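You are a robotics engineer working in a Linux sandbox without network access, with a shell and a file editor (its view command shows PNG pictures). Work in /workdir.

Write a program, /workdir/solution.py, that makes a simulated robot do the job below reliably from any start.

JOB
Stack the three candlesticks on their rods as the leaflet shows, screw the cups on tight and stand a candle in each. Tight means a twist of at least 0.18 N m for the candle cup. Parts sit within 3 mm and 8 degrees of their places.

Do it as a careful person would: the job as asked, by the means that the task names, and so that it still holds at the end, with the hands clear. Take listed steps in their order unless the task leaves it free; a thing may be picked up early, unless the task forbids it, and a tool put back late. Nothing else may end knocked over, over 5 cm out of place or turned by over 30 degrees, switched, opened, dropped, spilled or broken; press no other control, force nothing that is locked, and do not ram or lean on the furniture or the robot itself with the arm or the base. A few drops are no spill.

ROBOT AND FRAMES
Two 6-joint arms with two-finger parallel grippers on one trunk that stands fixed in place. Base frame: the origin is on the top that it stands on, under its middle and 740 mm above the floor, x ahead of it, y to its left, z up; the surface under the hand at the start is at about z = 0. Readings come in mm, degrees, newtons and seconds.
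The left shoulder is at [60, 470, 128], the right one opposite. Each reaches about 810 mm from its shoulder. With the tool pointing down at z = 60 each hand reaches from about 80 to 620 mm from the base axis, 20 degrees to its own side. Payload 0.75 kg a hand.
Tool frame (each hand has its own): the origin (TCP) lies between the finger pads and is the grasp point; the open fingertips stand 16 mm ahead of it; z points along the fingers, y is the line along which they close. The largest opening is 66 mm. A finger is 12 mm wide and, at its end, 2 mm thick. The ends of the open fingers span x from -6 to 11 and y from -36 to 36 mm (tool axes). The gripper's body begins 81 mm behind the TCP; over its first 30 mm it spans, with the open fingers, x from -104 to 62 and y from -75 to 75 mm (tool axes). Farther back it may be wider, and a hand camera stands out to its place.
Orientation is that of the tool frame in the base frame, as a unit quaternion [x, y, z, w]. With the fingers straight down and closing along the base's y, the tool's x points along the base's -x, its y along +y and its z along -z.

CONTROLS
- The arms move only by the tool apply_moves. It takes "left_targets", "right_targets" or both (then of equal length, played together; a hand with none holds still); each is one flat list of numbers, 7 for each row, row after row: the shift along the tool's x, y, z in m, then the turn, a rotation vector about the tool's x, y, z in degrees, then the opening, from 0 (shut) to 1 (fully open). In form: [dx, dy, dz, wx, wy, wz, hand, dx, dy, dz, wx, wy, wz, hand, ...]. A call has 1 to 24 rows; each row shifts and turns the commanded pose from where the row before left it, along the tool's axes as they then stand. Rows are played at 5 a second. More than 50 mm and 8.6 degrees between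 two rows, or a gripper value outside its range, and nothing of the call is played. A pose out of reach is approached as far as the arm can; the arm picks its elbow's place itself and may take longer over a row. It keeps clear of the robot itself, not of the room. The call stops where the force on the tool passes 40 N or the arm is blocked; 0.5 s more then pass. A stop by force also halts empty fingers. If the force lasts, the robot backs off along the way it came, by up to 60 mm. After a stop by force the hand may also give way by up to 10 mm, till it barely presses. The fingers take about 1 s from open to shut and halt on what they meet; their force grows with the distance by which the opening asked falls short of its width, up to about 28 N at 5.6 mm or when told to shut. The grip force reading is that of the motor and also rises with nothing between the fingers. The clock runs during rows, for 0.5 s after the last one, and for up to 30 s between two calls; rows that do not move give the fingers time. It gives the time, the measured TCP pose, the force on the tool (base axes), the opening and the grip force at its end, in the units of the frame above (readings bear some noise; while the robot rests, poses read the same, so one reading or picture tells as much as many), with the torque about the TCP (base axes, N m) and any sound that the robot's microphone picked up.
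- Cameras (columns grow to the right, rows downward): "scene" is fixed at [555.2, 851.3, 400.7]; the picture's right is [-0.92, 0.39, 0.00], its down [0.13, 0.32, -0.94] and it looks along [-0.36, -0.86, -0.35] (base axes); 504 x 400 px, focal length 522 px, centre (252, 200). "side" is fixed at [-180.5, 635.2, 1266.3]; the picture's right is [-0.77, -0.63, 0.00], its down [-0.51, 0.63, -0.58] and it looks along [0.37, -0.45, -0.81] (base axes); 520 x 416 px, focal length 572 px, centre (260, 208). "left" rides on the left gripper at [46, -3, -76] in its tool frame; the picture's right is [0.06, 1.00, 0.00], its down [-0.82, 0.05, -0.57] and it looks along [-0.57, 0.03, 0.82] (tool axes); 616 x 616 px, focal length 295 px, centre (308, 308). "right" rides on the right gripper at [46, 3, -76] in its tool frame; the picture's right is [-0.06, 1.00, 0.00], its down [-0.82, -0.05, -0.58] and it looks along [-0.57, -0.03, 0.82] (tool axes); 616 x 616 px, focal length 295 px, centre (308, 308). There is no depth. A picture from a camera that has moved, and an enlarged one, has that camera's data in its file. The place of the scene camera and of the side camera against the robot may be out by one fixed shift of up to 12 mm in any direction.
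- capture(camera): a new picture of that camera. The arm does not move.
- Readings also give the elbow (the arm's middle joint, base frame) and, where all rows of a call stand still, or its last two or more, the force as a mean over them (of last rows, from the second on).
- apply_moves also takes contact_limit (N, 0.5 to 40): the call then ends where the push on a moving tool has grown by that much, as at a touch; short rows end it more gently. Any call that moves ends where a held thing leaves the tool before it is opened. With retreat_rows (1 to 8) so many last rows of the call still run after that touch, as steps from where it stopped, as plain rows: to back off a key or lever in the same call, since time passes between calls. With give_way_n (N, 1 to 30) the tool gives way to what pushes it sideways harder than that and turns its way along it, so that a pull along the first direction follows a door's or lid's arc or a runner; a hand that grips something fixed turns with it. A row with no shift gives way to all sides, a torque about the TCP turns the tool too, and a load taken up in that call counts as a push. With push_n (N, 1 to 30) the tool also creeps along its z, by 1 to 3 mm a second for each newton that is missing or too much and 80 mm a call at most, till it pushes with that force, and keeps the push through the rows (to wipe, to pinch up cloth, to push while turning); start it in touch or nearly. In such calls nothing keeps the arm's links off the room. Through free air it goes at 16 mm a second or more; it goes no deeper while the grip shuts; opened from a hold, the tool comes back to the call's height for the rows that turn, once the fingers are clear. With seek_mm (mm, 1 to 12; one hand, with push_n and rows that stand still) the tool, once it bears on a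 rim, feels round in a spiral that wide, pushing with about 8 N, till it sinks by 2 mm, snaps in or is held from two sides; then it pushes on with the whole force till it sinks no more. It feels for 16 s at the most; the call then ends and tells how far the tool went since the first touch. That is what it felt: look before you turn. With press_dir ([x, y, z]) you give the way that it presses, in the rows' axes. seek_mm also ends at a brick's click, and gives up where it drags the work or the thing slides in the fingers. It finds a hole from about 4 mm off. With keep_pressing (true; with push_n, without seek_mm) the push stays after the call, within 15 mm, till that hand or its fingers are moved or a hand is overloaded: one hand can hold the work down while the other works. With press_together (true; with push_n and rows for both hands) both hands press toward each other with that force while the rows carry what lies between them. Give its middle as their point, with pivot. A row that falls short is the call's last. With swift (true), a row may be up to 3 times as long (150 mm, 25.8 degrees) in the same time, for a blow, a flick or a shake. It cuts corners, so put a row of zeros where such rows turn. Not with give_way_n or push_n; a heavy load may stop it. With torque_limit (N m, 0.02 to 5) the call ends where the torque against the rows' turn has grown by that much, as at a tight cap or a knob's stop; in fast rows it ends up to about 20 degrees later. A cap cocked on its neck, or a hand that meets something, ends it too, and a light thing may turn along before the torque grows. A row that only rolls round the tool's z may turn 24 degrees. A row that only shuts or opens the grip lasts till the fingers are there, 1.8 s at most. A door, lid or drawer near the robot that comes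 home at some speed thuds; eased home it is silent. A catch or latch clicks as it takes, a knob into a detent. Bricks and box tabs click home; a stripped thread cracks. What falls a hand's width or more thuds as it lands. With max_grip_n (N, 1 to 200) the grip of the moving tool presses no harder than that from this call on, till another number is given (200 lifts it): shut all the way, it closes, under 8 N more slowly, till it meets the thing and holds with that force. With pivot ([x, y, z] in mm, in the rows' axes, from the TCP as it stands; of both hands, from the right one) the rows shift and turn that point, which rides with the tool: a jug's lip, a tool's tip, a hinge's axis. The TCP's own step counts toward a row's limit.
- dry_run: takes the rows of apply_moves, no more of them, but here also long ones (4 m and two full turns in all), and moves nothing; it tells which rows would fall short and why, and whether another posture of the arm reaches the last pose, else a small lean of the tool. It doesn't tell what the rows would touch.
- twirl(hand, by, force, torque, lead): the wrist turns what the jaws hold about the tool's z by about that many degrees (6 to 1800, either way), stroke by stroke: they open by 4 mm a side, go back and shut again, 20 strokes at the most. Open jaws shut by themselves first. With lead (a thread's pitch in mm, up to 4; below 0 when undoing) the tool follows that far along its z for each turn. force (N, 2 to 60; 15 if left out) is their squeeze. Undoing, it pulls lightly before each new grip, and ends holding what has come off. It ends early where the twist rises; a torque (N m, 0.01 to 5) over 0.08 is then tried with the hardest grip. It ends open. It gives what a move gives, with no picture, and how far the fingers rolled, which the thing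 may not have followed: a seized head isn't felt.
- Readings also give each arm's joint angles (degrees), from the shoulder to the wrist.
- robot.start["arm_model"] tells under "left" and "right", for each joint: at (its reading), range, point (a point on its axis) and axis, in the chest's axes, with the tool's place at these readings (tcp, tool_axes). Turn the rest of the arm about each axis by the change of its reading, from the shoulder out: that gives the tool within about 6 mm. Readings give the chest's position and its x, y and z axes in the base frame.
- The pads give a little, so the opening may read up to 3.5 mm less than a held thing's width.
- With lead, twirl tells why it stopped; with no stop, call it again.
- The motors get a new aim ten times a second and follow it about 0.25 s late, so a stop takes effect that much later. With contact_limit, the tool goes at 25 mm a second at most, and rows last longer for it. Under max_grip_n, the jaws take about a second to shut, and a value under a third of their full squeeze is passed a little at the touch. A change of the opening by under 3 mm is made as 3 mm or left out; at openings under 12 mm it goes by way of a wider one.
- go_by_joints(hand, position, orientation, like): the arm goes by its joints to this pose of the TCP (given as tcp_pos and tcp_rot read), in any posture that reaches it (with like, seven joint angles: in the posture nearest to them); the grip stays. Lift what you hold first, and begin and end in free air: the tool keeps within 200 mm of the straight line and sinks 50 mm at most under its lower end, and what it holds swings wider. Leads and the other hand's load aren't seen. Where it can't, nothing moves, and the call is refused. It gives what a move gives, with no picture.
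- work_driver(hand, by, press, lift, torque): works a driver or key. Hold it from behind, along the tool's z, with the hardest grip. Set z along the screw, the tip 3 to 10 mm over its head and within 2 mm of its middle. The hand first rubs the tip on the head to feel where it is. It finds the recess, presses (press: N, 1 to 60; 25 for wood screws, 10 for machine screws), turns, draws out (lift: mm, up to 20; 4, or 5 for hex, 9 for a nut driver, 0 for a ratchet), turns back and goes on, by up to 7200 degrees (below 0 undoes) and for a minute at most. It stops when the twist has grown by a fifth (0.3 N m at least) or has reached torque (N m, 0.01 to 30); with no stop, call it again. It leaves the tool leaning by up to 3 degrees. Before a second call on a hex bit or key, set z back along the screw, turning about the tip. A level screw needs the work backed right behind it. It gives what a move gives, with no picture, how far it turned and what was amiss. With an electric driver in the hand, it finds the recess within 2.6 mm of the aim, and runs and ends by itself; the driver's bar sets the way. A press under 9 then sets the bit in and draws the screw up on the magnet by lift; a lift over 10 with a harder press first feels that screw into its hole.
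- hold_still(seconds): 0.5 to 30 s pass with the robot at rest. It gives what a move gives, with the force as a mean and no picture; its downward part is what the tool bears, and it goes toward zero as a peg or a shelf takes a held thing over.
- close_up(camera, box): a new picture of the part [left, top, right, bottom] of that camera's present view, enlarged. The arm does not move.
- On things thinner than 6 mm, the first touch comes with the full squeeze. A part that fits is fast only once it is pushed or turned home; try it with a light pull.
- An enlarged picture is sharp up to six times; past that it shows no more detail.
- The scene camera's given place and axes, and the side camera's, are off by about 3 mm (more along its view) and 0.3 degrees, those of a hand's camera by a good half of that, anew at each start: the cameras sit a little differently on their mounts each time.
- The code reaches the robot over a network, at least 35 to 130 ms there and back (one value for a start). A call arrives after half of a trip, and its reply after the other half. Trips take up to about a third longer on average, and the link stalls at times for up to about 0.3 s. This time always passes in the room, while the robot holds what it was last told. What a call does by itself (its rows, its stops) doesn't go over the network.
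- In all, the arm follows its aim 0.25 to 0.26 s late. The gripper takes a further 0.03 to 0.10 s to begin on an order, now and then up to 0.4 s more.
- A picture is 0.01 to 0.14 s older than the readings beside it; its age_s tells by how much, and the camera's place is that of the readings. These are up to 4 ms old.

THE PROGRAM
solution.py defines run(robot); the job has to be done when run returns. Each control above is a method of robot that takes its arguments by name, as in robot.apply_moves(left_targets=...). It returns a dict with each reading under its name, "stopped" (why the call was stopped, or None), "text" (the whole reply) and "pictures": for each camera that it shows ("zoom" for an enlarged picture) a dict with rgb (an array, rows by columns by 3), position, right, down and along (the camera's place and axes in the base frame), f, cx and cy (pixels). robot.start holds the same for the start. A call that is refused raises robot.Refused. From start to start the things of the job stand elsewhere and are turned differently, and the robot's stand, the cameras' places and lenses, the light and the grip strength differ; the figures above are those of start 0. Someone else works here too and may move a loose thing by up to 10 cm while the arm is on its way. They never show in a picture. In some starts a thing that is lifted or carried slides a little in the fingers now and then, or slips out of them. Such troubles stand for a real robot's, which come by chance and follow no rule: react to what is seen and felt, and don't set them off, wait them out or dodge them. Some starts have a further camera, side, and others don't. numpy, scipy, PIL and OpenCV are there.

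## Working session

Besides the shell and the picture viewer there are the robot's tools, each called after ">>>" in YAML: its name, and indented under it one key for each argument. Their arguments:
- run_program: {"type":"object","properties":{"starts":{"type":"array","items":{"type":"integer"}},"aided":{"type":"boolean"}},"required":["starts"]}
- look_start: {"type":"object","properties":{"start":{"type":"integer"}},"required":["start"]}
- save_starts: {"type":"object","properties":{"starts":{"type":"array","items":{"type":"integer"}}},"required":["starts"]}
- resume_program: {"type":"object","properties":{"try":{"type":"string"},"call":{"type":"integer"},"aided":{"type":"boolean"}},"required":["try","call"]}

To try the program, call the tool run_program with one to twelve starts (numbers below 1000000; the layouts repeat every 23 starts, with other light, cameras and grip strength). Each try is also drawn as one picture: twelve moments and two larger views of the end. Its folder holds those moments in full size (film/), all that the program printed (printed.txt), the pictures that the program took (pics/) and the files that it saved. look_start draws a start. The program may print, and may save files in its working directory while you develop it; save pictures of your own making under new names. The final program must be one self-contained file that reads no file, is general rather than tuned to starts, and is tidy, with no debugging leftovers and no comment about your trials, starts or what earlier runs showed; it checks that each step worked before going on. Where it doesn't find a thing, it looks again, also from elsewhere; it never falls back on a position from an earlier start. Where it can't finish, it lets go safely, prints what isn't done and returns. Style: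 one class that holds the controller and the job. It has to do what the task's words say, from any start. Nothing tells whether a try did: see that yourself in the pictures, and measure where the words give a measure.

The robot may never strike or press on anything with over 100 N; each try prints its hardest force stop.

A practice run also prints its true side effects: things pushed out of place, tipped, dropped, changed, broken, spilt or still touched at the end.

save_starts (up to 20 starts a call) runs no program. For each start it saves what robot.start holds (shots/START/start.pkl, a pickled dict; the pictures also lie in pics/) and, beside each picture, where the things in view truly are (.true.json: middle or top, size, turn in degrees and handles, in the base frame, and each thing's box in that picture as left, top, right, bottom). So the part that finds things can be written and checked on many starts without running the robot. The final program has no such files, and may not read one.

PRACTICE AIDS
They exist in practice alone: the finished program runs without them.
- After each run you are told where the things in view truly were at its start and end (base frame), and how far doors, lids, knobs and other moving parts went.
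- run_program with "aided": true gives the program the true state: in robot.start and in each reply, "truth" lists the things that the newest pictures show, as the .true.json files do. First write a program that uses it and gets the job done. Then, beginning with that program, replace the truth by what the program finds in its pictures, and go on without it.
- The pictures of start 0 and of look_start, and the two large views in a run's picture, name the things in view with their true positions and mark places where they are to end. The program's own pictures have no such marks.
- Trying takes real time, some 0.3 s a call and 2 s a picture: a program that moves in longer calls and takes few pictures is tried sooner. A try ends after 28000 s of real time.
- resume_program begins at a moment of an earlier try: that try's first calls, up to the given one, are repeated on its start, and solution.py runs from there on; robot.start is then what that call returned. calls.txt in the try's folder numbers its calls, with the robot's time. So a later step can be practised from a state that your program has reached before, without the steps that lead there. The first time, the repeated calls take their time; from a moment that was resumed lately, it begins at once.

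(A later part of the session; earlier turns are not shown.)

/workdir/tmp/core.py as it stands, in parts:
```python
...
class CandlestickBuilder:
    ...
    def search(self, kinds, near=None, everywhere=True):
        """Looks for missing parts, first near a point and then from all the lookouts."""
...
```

View /workdir/tmp/m.png

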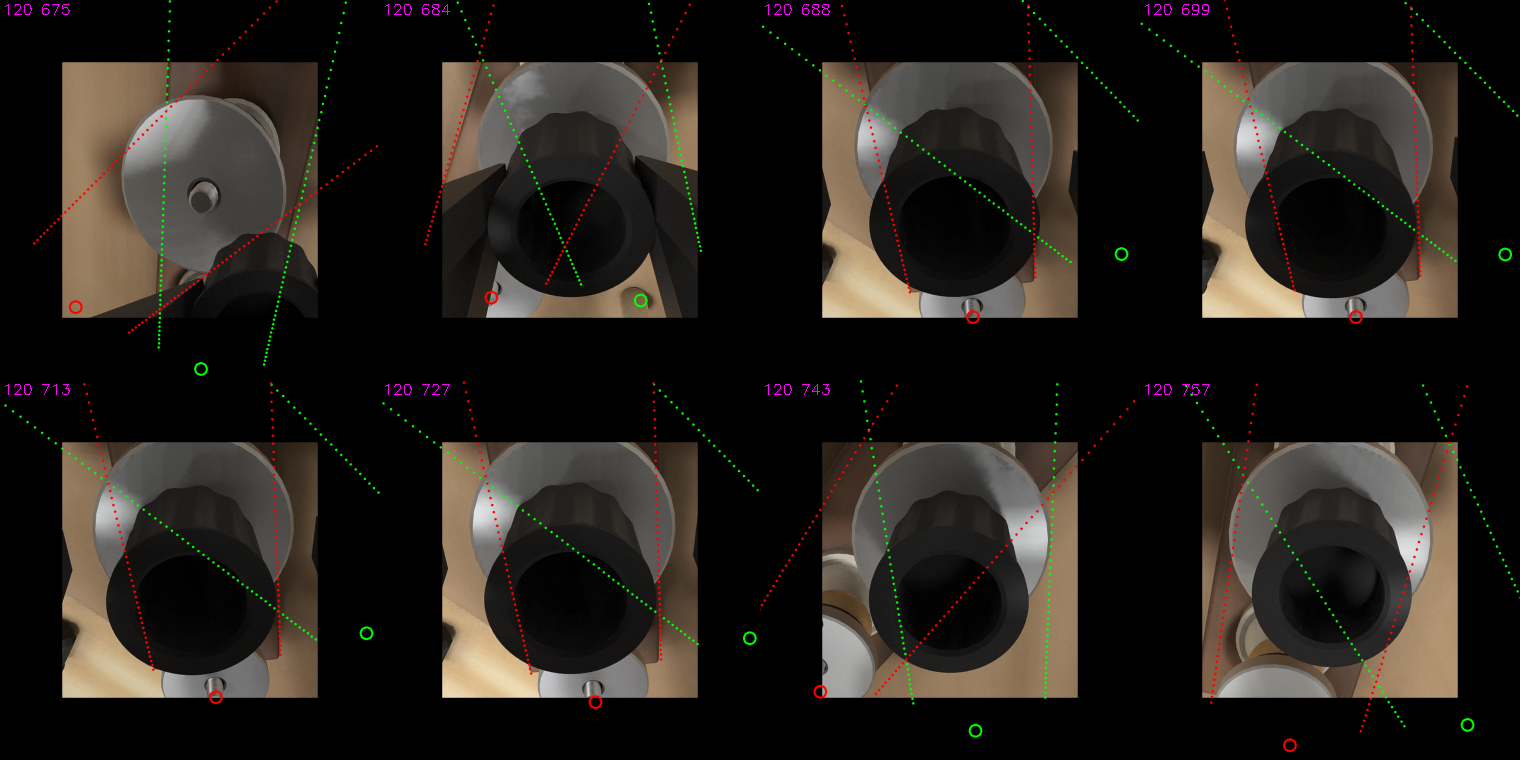

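```bash
cd /workdir; for s in 135 152 153; do grep -n "z *202\|202\. \]" runs/037_start$s/log.txt | head -2; grep "rods \[" runs/037_start$s/log.txt | cut -c1-140; done; for s in 135 152 153 137 126 132 134 136 150; do grep -A2 "lined.* 202\. \]" runs/037_start$s/log.txt | cut -c1-130 | sed "s/^/$s: /"; done
```

```text
94:445   lined [308.2 -24.3 202. ] off [-1.2 -0.9  1.4]
361:1104   lined [313.1 -26.  202. ] off [-0.1 -0.   2.5]
309 rods [array([313.9,  86.3, 130. ]), array([313.9, -14.1, 185. ]), array([ 313.7, -114.3,  130. ])]
357 rods [array([311.4,  75.6, 130. ]), array([307.8, -23.7, 185. ]), array([ 303.1, -124.3,  130. ])]
1275 rods [array([371.6,  55.4, 130. ]), array([313.4, -26. , 185. ]), array([ 254.5, -108.2,  130. ])]
91:408   lined [314.9 -30.1 202. ] off [-0.3 -0.   5.4]
305:865   lined [316.1 -30.7 202. ] off [-0.3  0.2  2.4]
299 rods [array([319.4,  84.1, 130. ]), array([319.2, -16.6, 185. ]), array([ 318.9, -116.7,  130. ])]
320 rods [array([317.1,  70.6, 130. ]), array([314.5, -29.4, 185. ]), array([ 311.3, -130.3,  130. ])]
1038 rods [array([362.9,  57. , 130. ]), array([315.4, -31.8, 185. ]), array([ 267.4, -119.2,  130. ])]
91:419   lined [305.1  30.5 202. ] off [ 0.3 -0.3  7.4]
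285:907   lined [306.2  25.  202. ] off [-0.3  0.2  3. ]
310 rods [array([423.1,  17.4, 130. ]), array([323.5,   5.5, 185. ]), array([223.7,  -6.3, 130. ])]
331 rods [array([401.6,  56.6, 130. ]), array([305.4,  28.8, 185. ]), array([208.9,   3.1, 130. ])]
1081 rods [array([382.2, -40.9, 130. ]), array([305.2,  23.9, 185. ]), array([229.1,  89.1, 130. ])]
1258 rods [array([ 369.7, -112.7,  130. ]), array([317.8, -26.3, 185. ]), array([265.9,  59. , 130. ])]
135: 445   lined [308.2 -24.3 202. ] off [-1.2 -0.9  1.4]
135: 451   lower 115.60 sunk 115.88 off [   0.1   -0.5 -115.9] F [0.1 2.4 5. ]
135: 454   inspect spool OK sc 0.42 col 0.84 at [309.2 -24.1  82.7] d [0.9 0.2 0.7] tilt 0.4
135: --
135: 1104   lined [313.1 -26.  202. ] off [-0.1 -0.   2.5]
135: 1107   twist to 166 0.08 T -0.01 gap 31.40 moved [-0.  -1.6 -0.7]
135: 1108   inspect cup OK sc 0.40 col 0.88 at [312.7 -26.9 196. ] d [-0.1 -0.  -0.1] tilt 0.4
152: 408   lined [314.9 -30.1 202. ] off [-0.3 -0.   5.4]
152: 415   lower 110.86 sunk 110.56 off [  -0.4    0.3 -110.6] F [1.6 2.9 5.4]
152: 418   inspect spool OK sc 0.39 col 0.86 at [314.5 -29.3  82.6] d [-0.4  0.8  0.6] tilt 0.3
152: --
152: 865   lined [316.1 -30.7 202. ] off [-0.3  0.2  2.4]
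152: 868   twist to 166 0.08 T 0.05 gap 30.60 moved [-2.4 -1.5  0.4]
152: 869   inspect cup OK sc 0.36 col 0.85 at [313.4 -31.9 196.6] d [-0.1 -0.2 -0.3] tilt 0.7
153: 419   lined [305.1  30.5 202. ] off [ 0.3 -0.3  7.4]
153: 426   lower 116.64 sunk 117.31 off [   0.5   -0.6 -117.3] F [-0.8 -0.6  3.5]
153: 429   inspect spool OK sc 0.38 col 0.86 at [305.9  31.6  82.4] d [0.8 1.  0.4] tilt 0.4
153: --
153: 907   lined [306.2  25.  202. ] off [-0.3  0.2  3. ]
153: 910   twist to 166 0.08 T 0.06 gap 30.20 moved [-2.4  1.1 -0. ]
153: 911   inspect cup OK sc 0.37 col 0.90 at [304.6  25.3 196.1] d [ 0.  -0.  -0.1] tilt 0.9
137: 434   lined [307.  -25.9 202. ] off [-0.1 -0.1  4.6]
137: 441   lower 112.36 sunk 111.85 off [  -0.2   -0.6 -111.9] F [-0.4  1.9  6.1]
137: 444   inspect spool OK sc 0.39 col 0.85 at [307.2 -26.   82.4] d [ 0.2 -0.1  0.4] tilt 0.2
137: --
137: 887   lined [306.9 -25.9 202. ] off [ 0.2 -0.4  1.8]
137: 890   twist to 165 0.08 T 0.06 gap 30.30 moved [-1.4 -2.1 -0.4]
137: 891   inspect cup OK sc 0.43 col 0.89 at [305.6 -27.2 195.6] d [ 0.  -0.1 -0.2] tilt 0.4
126: 395   lined [257.2 -95.5 202. ] off [ 0.5 -0.4  4.6]
126: 402   lower 112.35 sunk 112.60 off [   0.3    0.6 -112.6] F [-1.   1.2  5.2]
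126: 405   inspect spool OK sc 0.36 col 0.87 at [257.4 -94.8  82. ] d [0.3 0.7 0. ] tilt 0.5
126: --
126: 640   lined [257.1 -95.8 202. ] off [-0.1  0.1  1.4]
126: 643   twist to 167 0.08 T 0.07 gap 31.30 moved [-0.8 -0.5 -0.6]
126: 644   inspect cup OK sc 0.41 col 0.83 at [256.2 -96.4 195.5] d [-0.1 -0.  -0.1] tilt 0.9
132: 407   lined [316.2 -61.4 202. ] off [-0.   0.5  5. ]
132: 414   lower 111.77 sunk 110.89 off [  -0.2    0.1 -110.9] F [ 0.1  0.4 11.5]
132: 417   inspect spool OK sc 0.38 col 0.84 at [316.8 -60.4  82.9] d [0.6 1.  0.9] tilt 0.3
132: --
132: 735   lined [318.9 -61.3 202. ] off [ 0.1 -0.3  4. ]
132: 738   twist to 165 0.08 T 0.07 gap 31.30 moved [ 0.1 -1.5 -0.6]
132: 739   inspect cup OK sc 0.39 col 0.86 at [318.8 -61.6 196.1] d [-0. -0. -0.] tilt 0.3
134: 389   lined [317.3 -67.9 202. ] off [ 0.5 -0.1  3.5]
134: 398   lower 112.36 sunk 112.15 off [  -0.4   -0.1 -112.1] F [1.4 1.4 9.6]
134: 401   inspect spool OK sc 0.37 col 0.85 at [317.8 -66.9  82.5] d [0.5 1.  0.5] tilt 0.4
134: --
134: 646   lined [317.9 -66.9 202. ] off [ 1.1 -0.2  1.4]
134: 649   twist to 166 0.08 T 0.07 gap 30.40 moved [-1.1 -1.3 -0.8]
134: 650   inspect cup OK sc 0.36 col 0.84 at [315.5 -69.7 196.1] d [-0.  -0.1  0. ] tilt 0.3
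136: 391   lined [320.1 -64.5 202. ] off [-0.2  0.   6.2]
136: 400   lower 112.17 sunk 111.62 off [   0.1    0.5 -111.6] F [2.6 2.5 5. ]
136: 403   inspect spool OK sc 0.37 col 0.85 at [319.8 -63.8  81.9] d [-0.3  0.7 -0.1] tilt 0.4
136: --
136: 650   lined [319.6 -65.2 202. ] off [-0.1  0.7  3.2]
136: 653   twist to 166 0.08 T 0.04 gap 31.40 moved [-0.2 -1.3 -2.6]
136: 654   inspect cup OK sc 0.41 col 0.84 at [318.8 -66.2 195.3] d [-0.1 -0.  -0. ] tilt 0.3
150: 427   lined [281.6 -35.  202. ] off [0.  0.2 5.3]
150: 434   lower 116.36 sunk 116.40 off [   0.2   -0.  -116.4] F [1.4 1.  6.6]
150: 437   inspect spool OK sc 0.42 col 0.88 at [282.4 -34.2  82.9] d [0.8 0.8 0.9] tilt 0.6
150: --
150: 695   lined [281.2 -35.7 202. ] off [ 0.1 -0.   3. ]
150: 698   twist to 165 0.08 T 0.08 gap 30.90 moved [-0.5 -1.2 -0.4]
150: 699   inspect cup OK sc 0.42 col 0.85 at [280.4 -37.1 195.6] d [-0.  -0.  -0.2] tilt 0.6
```

```bash
cd /workdir; python3 tmp/yaw.py 037_start135:1099:1200:313:-26:-91:-126 037_start152:860:960:315:-31:-91:-119 037_start153:902:985:305:25:15:-41; python3 -c "
import cv2;im=cv2.imread('/workdir/tmp/m.png');cv2.imwrite('/workdir/tmp/m.png',cv2.resize(im,None,fx=.75,fy=.75,interpolation=cv2.INTER_AREA))"
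```

```text
(no output)
```

View /workdir/tmp/m.png

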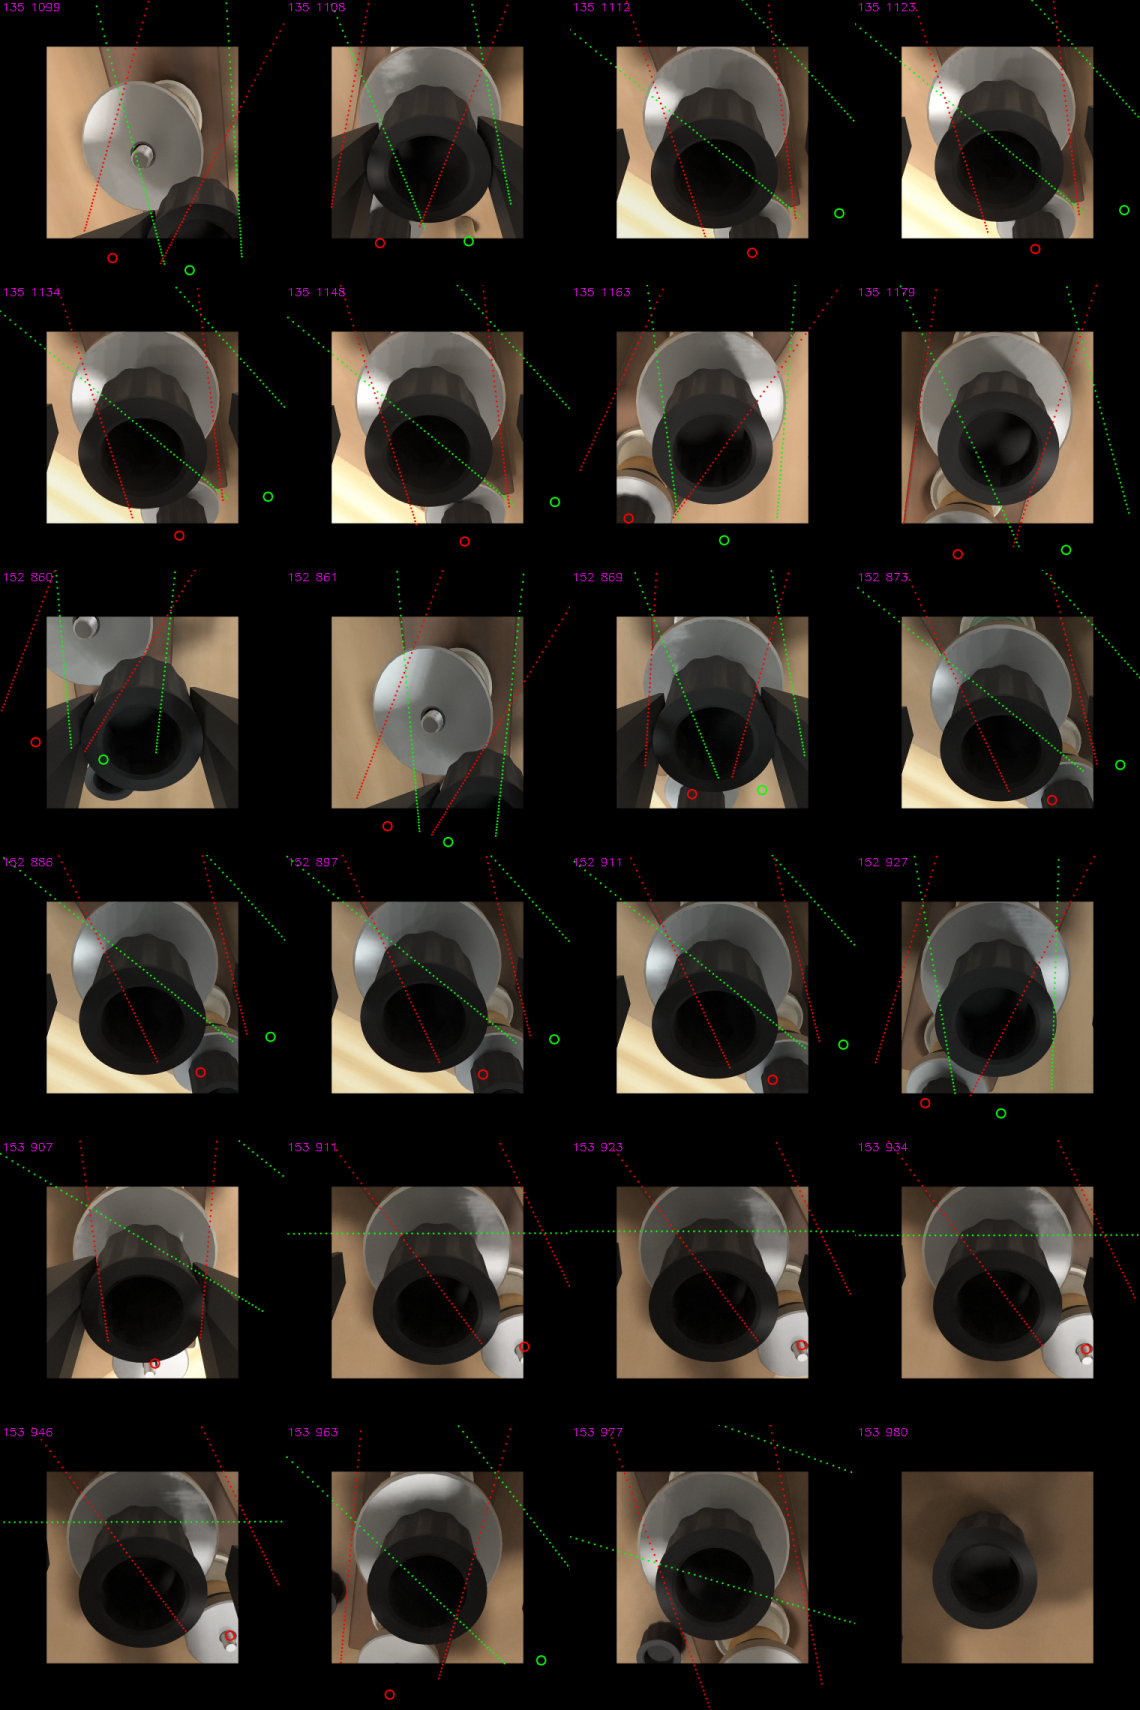

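```bash
cd /workdir; awk '$1>=1081 && $1<=1262' runs/037_start153/log.txt | grep -v "  gap [0-9.]*$" | cut -c1-190
```

```text
1081   inspect rod OK sc 0.38 col 1.00 at [229.2  88.5 130.9] d [-0.8 -0.1  0.9] tilt 0.0
1081 rods [array([382.2, -40.9, 130. ]), array([305.2,  23.9, 185. ]), array([229.1,  89.1, 130. ])]
1081 MOVE cup t=1614 real=1656 cpu=108
1081 pick right cup [ 259.8 -169.2   26.4] [0. 0. 1.] tilt 0
1083   inspect cup OK sc 0.43 col 0.85 at [ 260.2 -169.    26.5] d [0.4 0.2 0.1] tilt 0.3
1089   inspect cup OK sc 0.37 col 0.80 at [ 259.8 -169.2   74.1] d [-0.5 -0.1 -0.2] tilt 0.5
1089   load [ 0.2 -0.1 11.7] t -0.6 y -0.5
1091   inspect cup OK sc 0.37 col 0.88 at [370.3 -20.9 151.5] d [ 0. -0. -0.] tilt 0.3
1091   load [ 0.2 -0.1 11.7] t -0.6 y -0.3
1092   inspect rod OK sc 0.46 col 1.00 at [381.6 -41.6 132.2] d [-0.6 -0.7  2.2] tilt 0.0
1099   lined [381.7 -41.1 147. ] off [0.6 0.2 3.8]
1102   twist to 165 0.08 T 0.06 gap 30.40 moved [-1.5 -0.4  3.7]
1103   inspect cup OK sc 0.35 col 0.85 at [380.3 -41.4 144.1] d [ 0.  -0.3 -0.7] tilt 1.1
1103   load [-0.1  0.1 12.4] t 0.3 y -1.0
1106 STOP apply_moves stopped in row 4 (right hand): the force on the tool passed its limit at 40 N (the readings are from after the stop)
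1110 STOP apply_moves stopped in row 4 (right hand): the force on the tool passed its limit at 40 N (the readings are from after the stop)
1114 STOP apply_moves stopped in row 4 (right hand): the force on the tool passed its limit at 40 N (the readings are from after the stop)
1117 SETBACK go the right arm is blocked
1117 set_down right [ 290. -200.   26.] [0. 0. 1.]
1118 STOP apply_moves stopped in row 4 (right hand): the force on the tool passed its limit at 40 N (the readings are from after the stop)
1122 STOP apply_moves stopped in row 4 (right hand): the force on the tool passed its limit at 40 N (the readings are from after the stop)
1126 STOP apply_moves stopped in row 4 (right hand): the force on the tool passed its limit at 40 N (the readings are from after the stop)
1129 SETBACK go the right arm is blocked
1129 set_down right [ 290. -200.   26.] [0. 0. 1.]
1130 STOP apply_moves stopped in row 4 (right hand): the force on the tool passed its limit at 40 N (the readings are from after the stop)
1134 STOP apply_moves stopped in row 4 (right hand): the force on the tool passed its limit at 40 N (the readings are from after the stop)
1138 STOP apply_moves stopped in row 4 (right hand): the force on the tool passed its limit at 40 N (the readings are from after the stop)
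1141 SETBACK go the right arm is blocked
1141 set_down right [ 240. -210.   26.] [0. 0. 1.]
1142 STOP apply_moves stopped in row 4 (right hand): the force on the tool passed its limit at 40 N (the readings are from after the stop)
1146 STOP apply_moves stopped in row 4 (right hand): the force on the tool passed its limit at 40 N (the readings are from after the stop)
1150 STOP apply_moves stopped in row 4 (right hand): the force on the tool passed its limit at 40 N (the readings are from after the stop)
1153 SETBACK go the right arm is blocked
1153 set_down right [ 240. -210.   26.] [0. 0. 1.]
1156   inspect cup OK sc 0.40 col 0.85 at [ 238.1 -210.9   50.3] d [-1.8  1.1 -2. ] tilt 7.8
1156   load [-2.3 -0.  14.4] t -7.7 y -1.7
1160   adopt cup [ 240. -210.   26.] [0. 0. 1.]  
1162   inspect cup OK sc 0.46 col 0.81 at [ 240.2 -209.    26.9] d [0.2 1.  0.9] tilt 0.5
1162 MOVE cup t=1726 real=1911 cpu=110
1162 pick right cup [ 240.2 -209.    26.9] [0. 0. 1.] tilt 0
1164   inspect cup OK sc 0.43 col 0.81 at [ 240.2 -209.4   26.6] d [ 0.1 -0.4 -0.2] tilt 0.4
1170   inspect cup OK sc 0.37 col 0.83 at [ 239.7 -210.1   74. ] d [ 0.   0.1 -0.2] tilt 0.3
1170   load [-0.5 -0.1 11.7] t 0.2 y 0.1
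1173   inspect cup OK sc 0.37 col 0.90 at [404.2 -47.3 161.5] d [-0.1 -0.  -0. ] tilt 0.5
1173   load [-0.5 -0.2 11.7] t 0.2 y 0.1
1174   inspect rod REJECTED sc 0.08 col 1.00 at [374.7 -47.7 140.8] d [-7.  -6.6 10.8] tilt 0.0
1175   inspect rod REJECTED sc 0.08 col 1.00 at [382.5 -61.5 121.1] d [  0.8 -20.4  -8.9] tilt 0.0
1175 SETBACK line_up a rod was not where it had been
1175 set_down right [ 240. -210.   26.] [0. 0. 1.]
1178   inspect cup OK sc 0.38 col 0.83 at [ 239.9 -210.2   51.8] d [ 0.1 -0.   0. ] tilt 0.2
1178   load [-0.4 -0.2 11.7] t 0.2 y 0.2
1182   adopt cup [ 240. -210.   26.] [0. 0. 1.]  
1184   inspect cup OK sc 0.43 col 0.81 at [ 240.  -209.7   26.7] d [-0.   0.3  0.7] tilt 0.5
1186   inspect rod REJECTED sc 0.05 col 1.00 at [391.6 -30.  118.2] d [  9.9  11.1 -11.8] tilt 0.0
1187   inspect rod REJECTED sc 0.03 col 1.00 at [390.6 -45.9 101.5] d [  8.9  -4.8 -28.5] tilt 0.0
1190   inspect rod REJECTED sc 0.09 col 1.00 at [380.3 -41.8 137.8] d [-1.4 -0.7  7.8] tilt 0.0
1191   inspect rod REJECTED sc 0.14 col 1.00 at [380.7 -34.2 148.3] d [-1.   6.9 18.3] tilt 0.0
1194   inspect rod REJECTED sc 0.11 col 1.00 at [384.2 -42.4 128. ] d [ 2.5 -1.3 -2. ] tilt 0.0
1195   inspect rod REJECTED sc 0.14 col 1.00 at [384.5 -42.8 131.8] d [ 2.8 -1.7  1.8] tilt 0.0
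1253   inspect rod OK sc 0.37 col 1.00 at [ 369.7 -112.9  130.3] d [1.  0.3 0.3] tilt 0.0
1256   inspect cup OK sc 0.39 col 0.86 at [317.8 -26.3 193.4] d [0.4 0.9 2.4] tilt 0.0
1258   inspect rod OK sc 0.35 col 1.00 at [265.6  59.8 131.5] d [-0.7  1.2  1.5] tilt 0.0
1258 rods [array([ 369.7, -112.7,  130. ]), array([317.8, -26.3, 185. ]), array([265.9,  59. , 130. ])]
1258 MOVE cup t=1897 real=2058 cpu=113
1258 pick right cup [ 240.  -209.7   26.7] [0. 0. 1.] tilt 0
1262   inspect cup OK sc 0.45 col 0.82 at [ 240.1 -209.2   26.9] d [0.1 0.6 0.2] tilt 0.6
```

```bash
cd /workdir; awk '/MOVE small/{f=1} /MOVE plate/{f=0} f' runs/037_start153/log.txt | cut -c1-175
```

```text
564 MOVE small bead t=720 real=845 cpu=93
564 pick left small bead [191.2 449.1  10.4] [0. 0. 1.] tilt -40
567   inspect small bead OK sc 0.57 col 0.82 at [188.6 450.1   9.6] d [-2.7  1.  -0.8] tilt 0.3
570 STOP apply_moves stopped in row 4 (left hand): the force on the tool passed its limit at 41 N (the readings are from after the stop)
573 REFUSED go_by_joints it found no way there; nothing moved
573 SETBACK close_in the left hand met something
573 MOVE small bead t=735 real=858 cpu=93
573 pick left small bead [188.6 450.1   9.6] [0. 0. 1.] tilt -40
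575   inspect small bead OK sc 0.57 col 0.81 at [188.5 449.7   9.2] d [-0.1 -0.4 -0.4] tilt 0.4
578 STOP apply_moves stopped in row 4 (left hand): the force on the tool passed its limit at 50 N (the readings are from after the stop)
581 SETBACK close_in the left hand met something
581 search ['small bead'] None
638   inspect small bead REJECTED sc 0.08 col 0.00 at [300.1  28.8 150.2] d [-5.6 -0.5 -3.3] tilt 13.8
641   inspect small bead REJECTED sc 0.10 col 0.00 at [312.1  25.4 145.2] d [ 6.4 -3.9 -8.3] tilt 11.5
645   inspect small bead REJECTED sc 0.08 col 0.00 at [315.1  29.3 154.8] d [ 9.4 -0.   1.3] tilt 20.3
645 MOVE small bead t=866 real=936 cpu=95
645 pick left small bead [188.5 449.7   9.2] [0. 0. 1.] tilt -40
648   inspect small bead OK sc 0.55 col 0.82 at [188.3 449.9   9.6] d [-0.2  0.2  0.4] tilt 0.2
651 STOP apply_moves stopped in row 3 (left hand): the force on the tool passed its limit at 45 N (the readings are from after the stop)
654 SETBACK close_in the left hand met something
654 MOVE small bead t=880 real=948 cpu=96
654 pick left small bead [188.3 449.9   9.6] [0. 0. 1.] tilt -40
656   inspect small bead OK sc 0.57 col 0.82 at [188.3 449.9   9.4] d [-0.1 -0.1 -0.2] tilt 0.4
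659 STOP apply_moves stopped in row 3 (left hand): the force on the tool passed its limit at 50 N (the readings are from after the stop)
662 SETBACK close_in the left hand met something
662 MOVE small bead t=890 real=957 cpu=97
662 pick left small bead [188.3 449.9   9.4] [0. 0. 1.] tilt -40
664   inspect small bead OK sc 0.55 col 0.80 at [188.6 448.1  10. ] d [ 0.3 -1.8  0.6] tilt 0.6
666 SHORT r as the arm can: row 2 (row 2: the arm would meet the robot's body; short by 6.0 mm and 0.0 degrees)
672 SHORT r as the arm can: row 1 (row 1: the arm would meet the robot's body; short by 3.0 mm and 0.0 degrees)
678 SHORT r as the arm can: row 2 (row 2: the arm would meet the robot's body; short by 3.0 mm and 0.0 degrees)
684 STOP apply_moves stopped in row 4 (left hand): the force on the tool passed its limit at 43 N (the readings are from after the stop)
687 SETBACK close_in the left hand met something
687 search ['small bead'] None
722   GOMISS [ 1.7  0.2 -8.9]
744   inspect small bead REJECTED sc 0.08 col 0.00 at [298.9  38.  166.2] d [-6.9  8.7 12.7] tilt 14.5
747   inspect small bead REJECTED sc 0.08 col 0.00 at [309.9  22.9 149.3] d [ 4.2 -6.4 -4.2] tilt 1.9
751   inspect small bead REJECTED sc 0.05 col 0.00 at [296.4  32.6 134.1] d [ -9.4   3.3 -19.4] tilt 8.8
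751 MOVE small bead t=1046 real=1055 cpu=99
751 pick left small bead [188.6 448.1  10. ] [0. 0. 1.] tilt 40
754   inspect small bead OK sc 0.55 col 0.77 at [189.  449.9   9.4] d [ 0.5  1.8 -0.6] tilt 0.8
756 SHORT r as the arm can: row 1 (row 1: the arm would meet the robot's body; short by 4.0 mm and 0.0 degrees)
759 REFUSED go_by_joints it found no way there; nothing moved
761 SHORT r as the arm can: row 3 (row 3: the arm would meet the robot's body; short by 4.0 mm and 0.0 degrees)
764 REFUSED go_by_joints it found no way there; nothing moved
767 SHORT r as the arm can: row 2 (row 2: the arm would meet the robot's body; short by 5.0 mm and 0.0 degrees)
770 REFUSED go_by_joints it found no way there; nothing moved
773 SHORT r as the arm can: row 2 (row 2: the arm would meet the robot's body; short by 3.0 mm and 0.0 degrees)
776 SETBACK close_in the left hand met something
776 MOVE small bead t=1081 real=1080 cpu=100
776 pick left small bead [189.  449.9   9.4] [0. 0. 1.] tilt 40
780   inspect small bead OK sc 0.58 col 0.80 at [189.5 448.    9.7] d [ 0.5 -1.9  0.4] tilt 0.9
782 SHORT r as the arm can: row 1 (row 1: the arm would meet the robot's body; short by 4.0 mm and 0.0 degrees)
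787 SHORT r as the arm can: row 3 (row 3: the arm would meet the robot's body; short by 3.0 mm and 0.0 degrees)
793 SHORT r as the arm can: row 2 (row 2: the arm would meet the robot's body; short by 4.0 mm and 0.0 degrees)
799   CLOSEMISS [13.5  3.3  4.3]
800 STOP apply_moves stopped in row 2 (left hand): the held thing left the tool
803   inspect small bead REJECTED sc 0.05 col 0.00 at [187.2 456.5   8.3] d [-2.3  8.5 -1.4] tilt 11.4
804   inspect small bead REJECTED sc 0.19 col 0.00 at [175.5 450.8  31.2] d [-14.    2.8  21.5] tilt 85.0
804 SETBACK lose a small bead was not where it had been
804 search ['small bead'] [189.5 448.    9.7]
808   adopt small bead [183.8 360.5  18.4] [0. 0. 1.]  0.57
808 MOVE small bead t=1129 real=1117 cpu=101
808 pick left small bead [183.8 360.5  18.4] [0. 0. 1.] tilt 20
811   inspect small bead OK sc 0.57 col 0.83 at [183.9 360.5  18.5] d [0.  0.  0.2] tilt 0.9
817   inspect small bead OK sc 0.54 col 0.66 at [204.6 358.7  62.4] d [-0.8  0.   0.9] tilt 1.9
817   load [1.4 0.1 7.4] t 20.5 y -1.7
817   gap 26.30
819   inspect small bead OK sc 0.45 col 0.63 at [314.9  10.8 204.1] d [-0.1  0.2 -0.1] tilt 0.1
819   load [1.5 0.1 7.4] t 20.5 y -1.8
820   inspect rod OK sc 0.45 col 1.00 at [306.5  24.5 185. ] d [ 0.7 -4.8 -0. ] tilt 0.0
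823   lined [306.4  24.5 195.5] off [-0.3  0.5  6.9]
828   lower 41.50 sunk 41.09 off [  0.1   0.  -41.1] F [-2.6  3.2 -2. ]
831   inspect small bead OK sc 0.39 col 0.74 at [306.7  24.5 154.7] d [ 0.2 -0.   1.2] tilt 0.4
```

```bash
cd /workdir; awk '/MOVE candle/{f=1} f' runs/037_start135/log.txt | cut -c1-175
```

```text
1179 MOVE candle t=1826 real=2248 cpu=112
1179 pick right candle [ 289.4 -220.6   49. ] [0. 0. 1.] tilt 20
1181   inspect candle OK sc 0.53 col 0.36 at [ 289.8 -221.    48.8] d [ 0.4 -0.4 -0.3] tilt 0.8
1187   inspect candle OK sc 0.36 col 0.47 at [ 287.4 -221.3   98.1] d [-0.5 -0.9  0.2] tilt 1.3
1187   load [ 9.1  0.  27.7] t 19.0 y -0.4
1187   gap 20.80
1189   inspect candle OK sc 0.46 col 0.56 at [ 324.8 -110.8  210.5] d [ 0.   0.  -0.1] tilt 0.9
1189   load [ 9.1 -0.  27.8] t 19.0 y -0.4
1190   inspect cup REJECTED sc 0.09 col 0.00 at [ 304.6 -120.1  138.1] d [-5.7  5.7  2.1] tilt 0.0
1191   inspect cup REJECTED sc 0.08 col 0.00 at [ 303.7 -117.5  129. ] d [-6.6  8.4 -7. ] tilt 0.0
1191 SETBACK line_up a rod was not where it had been
1191 set_down right [ 220. -250.   49.] [0. 0. 1.]
1193   inspect candle OK sc 0.39 col 0.44 at [ 219.2 -249.6   74.9] d [ 0.  0. -0.] tilt 0.1
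1193   load [ 9.1 -0.  27.8] t 19.0 y -0.3
1197   adopt candle [ 220. -250.   49.] [0. 0. 1.]  
1199   inspect candle OK sc 0.50 col 0.47 at [ 221.  -249.3   48.2] d [ 1.   0.7 -0.8] tilt 0.7
1202   inspect cup REJECTED sc 0.04 col 0.01 at [313.2  70.4 148.7] d [-2.1 -2.8 12.7] tilt 0.0
1203   inspect cup REJECTED sc 0.08 col 0.01 at [295.6  78.2 127.1] d [-19.7   5.   -8.9] tilt 0.0
1206   inspect cup REJECTED sc 0.01 col 0.00 at [318.7  70.5 138.3] d [ 3.5 -2.7  2.3] tilt 0.0
1207   inspect cup REJECTED sc 0.03 col 0.01 at [330.7  64.7 137.3] d [15.5 -8.5  1.3] tilt 0.0
1211   inspect cup REJECTED sc 0.04 col 0.00 at [315.4  70.9 131.6] d [ 0.2 -2.3 -4.4] tilt 0.0
1212   inspect cup REJECTED sc 0.06 col 0.00 at [315.   69.8 145.6] d [-0.3 -3.4  9.6] tilt 0.0
1270   inspect cup OK sc 0.45 col 0.76 at [371.6  55.4 137.5] d [ 2.4 -0.2  1.5] tilt 0.0
1272   inspect cup OK sc 0.45 col 0.86 at [313.4 -26.  193. ] d [1.2 0.6 2. ] tilt 0.0
1275   inspect cup OK sc 0.45 col 0.89 at [ 254.5 -108.2  136.5] d [-0.6  0.5  0.5] tilt 0.0
1275 rods [array([371.6,  55.4, 130. ]), array([313.4, -26. , 185. ]), array([ 254.5, -108.2,  130. ])]
1275 MOVE candle t=1996 real=2351 cpu=115
1275 pick right candle [ 221.  -249.3   48.2] [0. 0. 1.] tilt 10
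1277   inspect candle OK sc 0.46 col 0.64 at [ 220.5 -249.2   48.5] d [-0.5  0.1  0.3] tilt 0.6
1283   inspect candle OK sc 0.38 col 0.51 at [ 220.1 -249.2   97.8] d [ 0.1 -0.  -0.1] tilt 0.7
1283   load [ 5.5 -0.1 29. ] t 9.5 y -0.3
1283   gap 20.50
1285   inspect candle OK sc 0.42 col 0.63 at [277.8 -87.7 206. ] d [ 0.   0.  -0.1] tilt 0.3
1285   load [ 5.5 -0.1 29.2] t 9.6 y -0.2
1286   inspect cup OK sc 0.49 col 0.89 at [ 254.7 -107.8  136.6] d [0.1 0.4 0.6] tilt 0.0
1291   lined [ 254.7 -107.8  193.6] off [-0.2 -0.4  1. ]
1294   lower 16.06 sunk 16.36 off [  0.4  -0.4 -16.4] F [0.3 5.  9.4]
1297   inspect candle OK sc 0.43 col 0.77 at [ 254.9 -108.7  177.3] d [ 0.2 -0.9  0.3] tilt 0.1
1297 MOVE candle t=2024 real=2374 cpu=115
1297 pick right candle [ 274.8 -517.2   10.6] [-0. -1. -0.] tilt -90
1299   inspect candle OK sc 0.56 col 0.60 at [ 273.7 -516.8   10.1] d [-1.2  0.5 -0.4] tilt 88.1
1305   inspect candle OK sc 0.40 col 0.69 at [ 276.  -517.3   59.3] d [ 0.3  0.4 -0.5] tilt 89.0
1305   load [-16.4  -0.3  10.8] t -89.0 y 0.4
1305   gap 20.80
1305 set_down right [440. -80.  20.] [-0. -1.  0.]
1307   inspect candle OK sc 0.48 col 0.54 at [446.5 -79.7  45.5] d [ 0.  -0.3  0.4] tilt 89.3
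1307   load [-16.1  -0.3  10.3] t -88.4 y 0.4
1311   adopt candle [440. -80.  20.] [-0. -1.  0.]  
1313   inspect candle OK sc 0.58 col 0.60 at [439.1 -80.5  20. ] d [-0.9 -0.5 -0. ] tilt 88.2
1313 MOVE candle t=2051 real=2397 cpu=119
1313 pick right candle [439.1 -80.5  20. ] [-0. -1.  0.] tilt 50
1316   inspect candle OK sc 0.55 col 0.42 at [440.  -81.8  19.7] d [ 1.  -1.3 -0.3] tilt 88.8
1321 STOP apply_moves stopped in row 6 (right hand): the held thing left the tool
1324 SETBACK lose a candle slipped out of the right hand
1324 search ['candle'] [ 435.8 -109.1   91.9]
1327   adopt candle [ 444.8 -101.5   19.5] [-0.1 -1.   0. ]  0.59
1327 MOVE candle t=2076 real=2415 cpu=121
1327 pick right candle [ 444.8 -101.5   19.5] [-0.1 -1.   0. ] tilt -50
1329   inspect candle OK sc 0.54 col 0.30 at [ 445.4 -103.4   19.6] d [ 0.6 -2.   0.1] tilt 89.4
1335   inspect candle OK sc 0.42 col 0.43 at [ 444.7 -104.    66.8] d [ 0.   0.2 -0.4] tilt 90.0
1335   load [-13.3  -0.   23.5] t -50.0 y -0.3
1335   gap 20.80
1335 set_down right [220. 180.  49.] [0. 0. 1.]
1338   inspect candle OK sc 0.51 col 0.53 at [220.3 180.7  74.1] d [-0.   0.1 -0. ] tilt 0.5
1338   load [-13.3  -0.   23.6] t -49.9 y -0.3
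1342   adopt candle [220. 180.  49.] [0. 0. 1.]  
1344   inspect candle OK sc 0.55 col 0.34 at [219.5 180.8  49.2] d [-0.5  0.8  0.2] tilt 0.5
1344 MOVE candle t=2106 real=2439 cpu=122
1344 pick left candle [219.5 180.8  49.2] [0. 0. 1.] tilt 20
1348   inspect candle OK sc 0.54 col 0.43 at [218.2 184.9  48.4] d [-1.3  4.1 -0.8] tilt 0.5
1354   inspect candle OK sc 0.40 col 0.28 at [218.1 188.6  95.8] d [-0.1  1.7 -0.1] tilt 1.0
1354   load [11.5  0.6 27.1] t 19.5 y -1.3
1354   gap 20.80
1356   inspect candle OK sc 0.31 col 0.45 at [396.   47.8 202.3] d [ 0.1 -0.5 -1.2] tilt 1.3
1356   load [11.5  0.3 28.4] t 20.0 y -0.6
1357   inspect cup OK sc 0.45 col 0.88 at [371.4  55.3 137.1] d [-0.2 -0.1  1.1] tilt 0.0
1362   lined [371.4  55.3 194.1] off [-0.2  0.3  2.4]
1364   lower 16.64 sunk 15.89 off [ -0.4   0.1 -15.9] F [ 13.9 -16.8   6.6]
1367   inspect candle OK sc 0.39 col 0.64 at [370.4  55.7 179.3] d [-1.   0.4  2.3] tilt 0.0
1367 MOVE candle t=2141 real=2467 cpu=122
1367 pick right candle [ 138.5 -351.3   24.8] [ 1.  -0.3  0. ] tilt 60
1370   inspect candle REJECTED sc 0.23 col 0.39 at [ 131.6 -361.2   18.7] d [-6.9 -9.9 -6.1] tilt 94.6
1371   inspect candle OK sc 0.32 col 0.27 at [ 131.5 -363.    16.7] d [ -7.  -11.8  -8.2] tilt 91.4
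1373   inspect candle OK sc 0.40 col 0.42 at [ 130.1 -363.1    9.7] d [-1.4 -0.1 -7. ] tilt 91.0
1373 SETBACK pick there is no way to come at a candle
1373 MOVE candle t=2150 real=2473 cpu=123
1373 pick right candle [ 130.1 -363.1    9.7] [ 1.  -0.3 -0. ] tilt 90
1375   inspect candle OK sc 0.39 col 0.43 at [ 130.3 -364.3    9.5] d [ 0.2 -1.2 -0.2] tilt 89.6
1377 SHORT ar as the arm can: row 1 (row 1: the arm would meet the robot's body; short by 7.0 mm and 0.0 degrees)
1382 SHORT ar as the arm can: row 2 (row 2: the arm would meet the robot's body; short by 7.0 mm and 0.0 degrees)
1388 SHORT ar as the arm can: row 1 (row 1: the arm would meet the robot's body; short by 4.0 mm and 0.0 degrees)
1394 STOP apply_moves stopped in row 4 (right hand): the force on the tool passed its limit at 45 N (the readings are from after the stop)
1397 SETBACK close_in the right hand met something
1397 search ['candle'] None
1490   adopt candle [ 166.5 -146.4   24. ] [-0.  1. -0.]  0.28
1490 MOVE candle t=2296 real=2612 cpu=155
1490 pick left candle [ 166.5 -146.4   24. ] [-0.  1. -0.] tilt -50
1494   inspect candle REJECTED sc 0.21 col 0.25 at [ 157.8 -137.8   34.8] d [-8.7  8.7 10.8] tilt 90.2
1495   inspect candle OK sc 0.30 col 0.34 at [ 157.4 -144.2   46.2] d [-9.1  2.2 22.2] tilt 28.1
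1495 SETBACK pick there is no way to come at a candle
1495 MOVE candle t=2311 real=2621 cpu=156
1495 pick right candle [ 157.4 -144.2   46.2] [-0.  -0.5  0.9] tilt 20
1500   inspect candle REJECTED sc 0.03 col 0.42 at [ 160.8 -133.3   48. ] d [ 3.4 10.8  1.8] tilt 26.1
1501   inspect candle REJECTED sc 0.20 col 0.63 at [ 164.8 -145.    36.9] d [ 7.4 -0.9 -9.3] tilt 90.7
1501 SETBACK lose a candle was not where it had been
1501 search ['candle'] [ 157.4 -144.2   46.2]
1585   adopt candle [ 530.2 -159.1   30.6] [-0.1  1.   0.1]  0.47
1585 MOVE candle t=2448 real=2747 cpu=185
1585 pick right candle [ 530.2 -159.1   30.6] [-0.1  1.   0.1] tilt 60
1587   inspect candle OK sc 0.39 col 0.37 at [ 540.8 -150.    22.5] d [10.6  9.1 -8.1] tilt 87.7
1589   inspect candle OK sc 0.50 col 0.34 at [ 544.2 -141.2   18.8] d [ 3.4  8.8 -3.7] tilt 90.0
1589 SETBACK pick there is no way to come at a candle
1589 MOVE candle t=2456 real=2752 cpu=186
1589 pick right candle [ 130.3 -364.3    9.5] [ 1.  -0.3  0. ] tilt 75
1591   inspect candle OK sc 0.34 col 0.54 at [ 129.9 -363.6    7.2] d [-0.4  0.8 -2.3] tilt 96.2
1594 SHORT ar as the arm can: row 1 (row 1: the arm would meet the robot's body; short by 3.0 mm and 0.0 degrees)
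1600   CLOSEMISS [3.7 3.8 2. ]
1603   inspect candle OK sc 0.32 col 0.56 at [ 153.  -355.3   51.2] d [-0.9 -1.3 -2.9] tilt 94.6
1603   load [20.4 -0.6 21.3] t 73.1 y 0.3
1603   gap 20.80
1603 set_down right [ 380. -160.   20.] [ 0.7 -0.7  0. ]
1604 STOP apply_moves stopped in row 7 (right hand): the held thing left the tool
1607 SETBACK lose a candle slipped out of the right hand
1607 MOVE candle t=2486 real=2776 cpu=190
1607 pick right candle [ 544.2 -141.2   18.8] [ 0.  1. -0.] tilt 90
1610   inspect candle OK sc 0.51 col 0.32 at [ 535.4 -141.8   22.9] d [-8.8 -0.6  4. ] tilt 90.2
1612   inspect candle OK sc 0.51 col 0.31 at [ 534.6 -141.7   23.3] d [-0.8  0.1  0.5] tilt 90.6
1619   inspect candle OK sc 0.50 col 0.30 at [ 534.7 -131.6   23.3] d [ 0.  10.1 -0. ] tilt 90.1
1619 SETBACK pick the fingers missed a candle
1619 search ['candle'] None
1668   adopt candle [ 275.7 -327.6   19.2] [-1.  -0.2  0. ]  0.57
1668 MOVE candle t=2580 real=2863 cpu=213
1668 pick right candle [ 275.7 -327.6   19.2] [-1.  -0.2  0. ] tilt 60
1671   inspect candle OK sc 0.55 col 0.57 at [ 274.  -327.5   18.4] d [-1.6  0.2 -0.8] tilt 89.2
1677   inspect candle OK sc 0.48 col 0.55 at [ 272.2 -316.4   64. ] d [-1.  -0.3 -0.7] tilt 89.8
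1677   load [18.2 -0.1 19.8] t 60.0 y -0.1
1677   gap 20.80
1677 set_down right [ 380. -160.   49.] [0. 0. 1.]
1679   inspect candle OK sc 0.44 col 0.11 at [ 378.2 -159.8   73.4] d [ 0.4 -0.4 -0.4] tilt 2.6
1679   load [18.8 -0.2 19.5] t 57.5 y 0.2
1683   adopt candle [ 380. -160.   49.] [0. 0. 1.]  
1685   inspect candle OK sc 0.36 col 0.28 at [ 381.5 -160.8   49.5] d [ 1.5 -0.8  0.5] tilt 2.2
1685 MOVE candle t=2613 real=2891 cpu=214
1685 pick right candle [ 381.5 -160.8   49.5] [0. 0. 1.] tilt 20
1687   inspect candle OK sc 0.53 col 0.25 at [ 382.1 -161.4   49.2] d [ 0.6 -0.6 -0.3] tilt 0.9
1693   inspect candle OK sc 0.38 col 0.39 at [ 382.4 -162.9   97.9] d [-0.3 -0.7  0.3] tilt 1.3
1693   load [ 9.9  0.2 27. ] t 19.2 y -1.1
1693   gap 20.80
1695   inspect candle OK sc 0.37 col 0.58 at [325.1  -6.4 262. ] d [ 0.  -0.1 -0. ] tilt 0.3
1695   load [10.   0.2 27. ] t 19.1 y -1.1
1696   inspect cup OK sc 0.43 col 0.90 at [312.4 -27.4 192.4] d [-0.9 -1.4  1.4] tilt 0.0
1701   lined [312.4 -27.4 249.4] off [-0.2  0.1  3. ]
1705   lower 16.86 sunk 16.60 off [ -0.1   0.3 -16.6] F [1.6 3.2 1. ]
1708   inspect candle OK sc 0.40 col 0.70 at [312.9 -26.9 232.6] d [0.4 0.5 0.6] tilt 0.3
1710 END t=2650 cpu=214 rss=246
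```

```bash
cd /workdir; for r in runs/0*_start{15,38,84,107,130,153}; do [ -f $r/log.txt ] && echo "== $r" && awk '/MOVE small/{f=1} /MOVE plate/{f=0} f' $r/log.txt | grep "pick\|SETB\|STOP\|SHORT" | cut -c1-110 | head -8; done 2>/dev/null; cat tmp/q1.py; cat > tmp/zp.py <<'E'
import sys,glob,re,os,cv2,numpy as np
ims=[]
for arg in sys.argv[2:]:
    name,ns=arg.split(':'); d='runs/'+name
    fs=sorted(glob.glob(d+'/pics/*.png'),key=lambda f:int(os.path.basename(f).split('_')[0]))
    for n in map(int,ns.split(',')):
        # harness numbering counts refused calls too
        ref=sum(1 for l in open(d+'/log.txt') if ' REFUSED' in l and int(l.split()[0])<n)
        fs=[f for f in fs if not os.path.basename(f).startswith('000')]
        cs=[int(l.split()[0]) for l in open(d+'/calls.txt') if re.search('close_up|capture',l) and l.split()[0].isdigit()]
        f=dict(zip(cs,fs)).get(n-ref)
        im=cv2.resize(cv2.imread(f),(380,380),interpolation=cv2.INTER_AREA); cv2.putText(im,'%s %d'%(name[-3:],n),(2,14),0,.5,(255,0,255),1); ims.append(im)
c=int(sys.argv[1]); ims+= [ims[0]*0]*(-len(ims)%c)
cv2.imwrite('tmp/m.png',np.vstack([np.hstack(ims[i:i+c]) for i in range(0,len(ims),c)]))
E
python3 tmp/zp.py 4 037_start153:567,664,754,803 037_start135:1375,1494,1589,1612
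```

```text
== runs/028_start84
== runs/032_start107
559 pick left small bead [189.6 449.2  10.4] [0. 0. 1.] tilt -40
561 SHORT r as the arm can: row 10 (row 10: the arm would meet the robot's body; short by 8.0 mm and 2.0 degre
565 SHORT r as the arm can: row 2 (row 2: the arm would meet the robot's body; short by 11.0 mm and 1.0 degree
569 SHORT r as the arm can: row 7 (row 7: the arm would meet the robot's body; short by 10.0 mm and 0.0 degree
572 SETBACK go the left arm is blocked
572 pick left small bead [189.6 449.2  10.4] [0. 0. 1.] tilt 30
574 SHORT r as the arm can: row 10 (row 10: the arm would meet the robot's body; short by 6.0 mm and 0.0 degre
578 SHORT r as the arm can: row 7 (row 7: the arm would meet the robot's body; short by 12.0 mm and 0.0 degree
== runs/034_start130
603 pick left small bead [191.1 448.1  10.4] [0. 0. 1.] tilt -40
607 SHORT r as the arm can: row 2 (row 2: the arm would meet the robot's body; short by 3.0 mm and 0.0 degrees
611 SHORT r as the arm can: row 1 (row 1: the arm would meet the robot's body; short by 5.0 mm and 0.0 degrees
615 SHORT r as the arm can: row 1 (row 1: the arm would meet the robot's body; short by 5.0 mm and 0.0 degrees
619 SHORT r as the arm can: row 2 (row 2: the arm would meet the robot's body; short by 3.0 mm and 0.0 degrees
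622 SETBACK close_in the left hand met something
622 pick left small bead [186.8 449.7  10.3] [0. 0. 1.] tilt -40
625 SHORT r as the arm can: row 2 (row 2: the arm would meet the robot's body; short by 4.0 mm and 0.0 degrees
== runs/036_start130
== runs/037_start153
564 pick left small bead [191.2 449.1  10.4] [0. 0. 1.] tilt -40
570 STOP apply_moves stopped in row 4 (left hand): the force on the tool passed its limit at 41 N (the reading
573 SETBACK close_in the left hand met something
573 pick left small bead [188.6 450.1   9.6] [0. 0. 1.] tilt -40
578 STOP apply_moves stopped in row 4 (left hand): the force on the tool passed its limit at 50 N (the reading
581 SETBACK close_in the left hand met something
645 pick left small bead [188.5 449.7   9.2] [0. 0. 1.] tilt -40
651 STOP apply_moves stopped in row 3 (left hand): the force on the tool passed its limit at 45 N (the reading
import sys,pickle; sys.path.insert(0,'/workdir/tmp')
from core import *
np.set_printoptions(precision=1,suppress=True,linewidth=200)
def ck(p):
    B=CandlestickBuilder.__new__(CandlestickBuilder); n,d=pickle.load(open(p,'rb')); B.__dict__.update(d); return B
if __name__=='__main__':
  for n in (469,484,1360):
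    B=ck('runs/032_start112/ck_%d.pkl'%n)
    a=B.arms['right']; print(n,np.degrees(a.aim),[x for x in B.links('right',a.aim)[:3]])
  print(np.array(B.fixtures)); print(B.mat)
```

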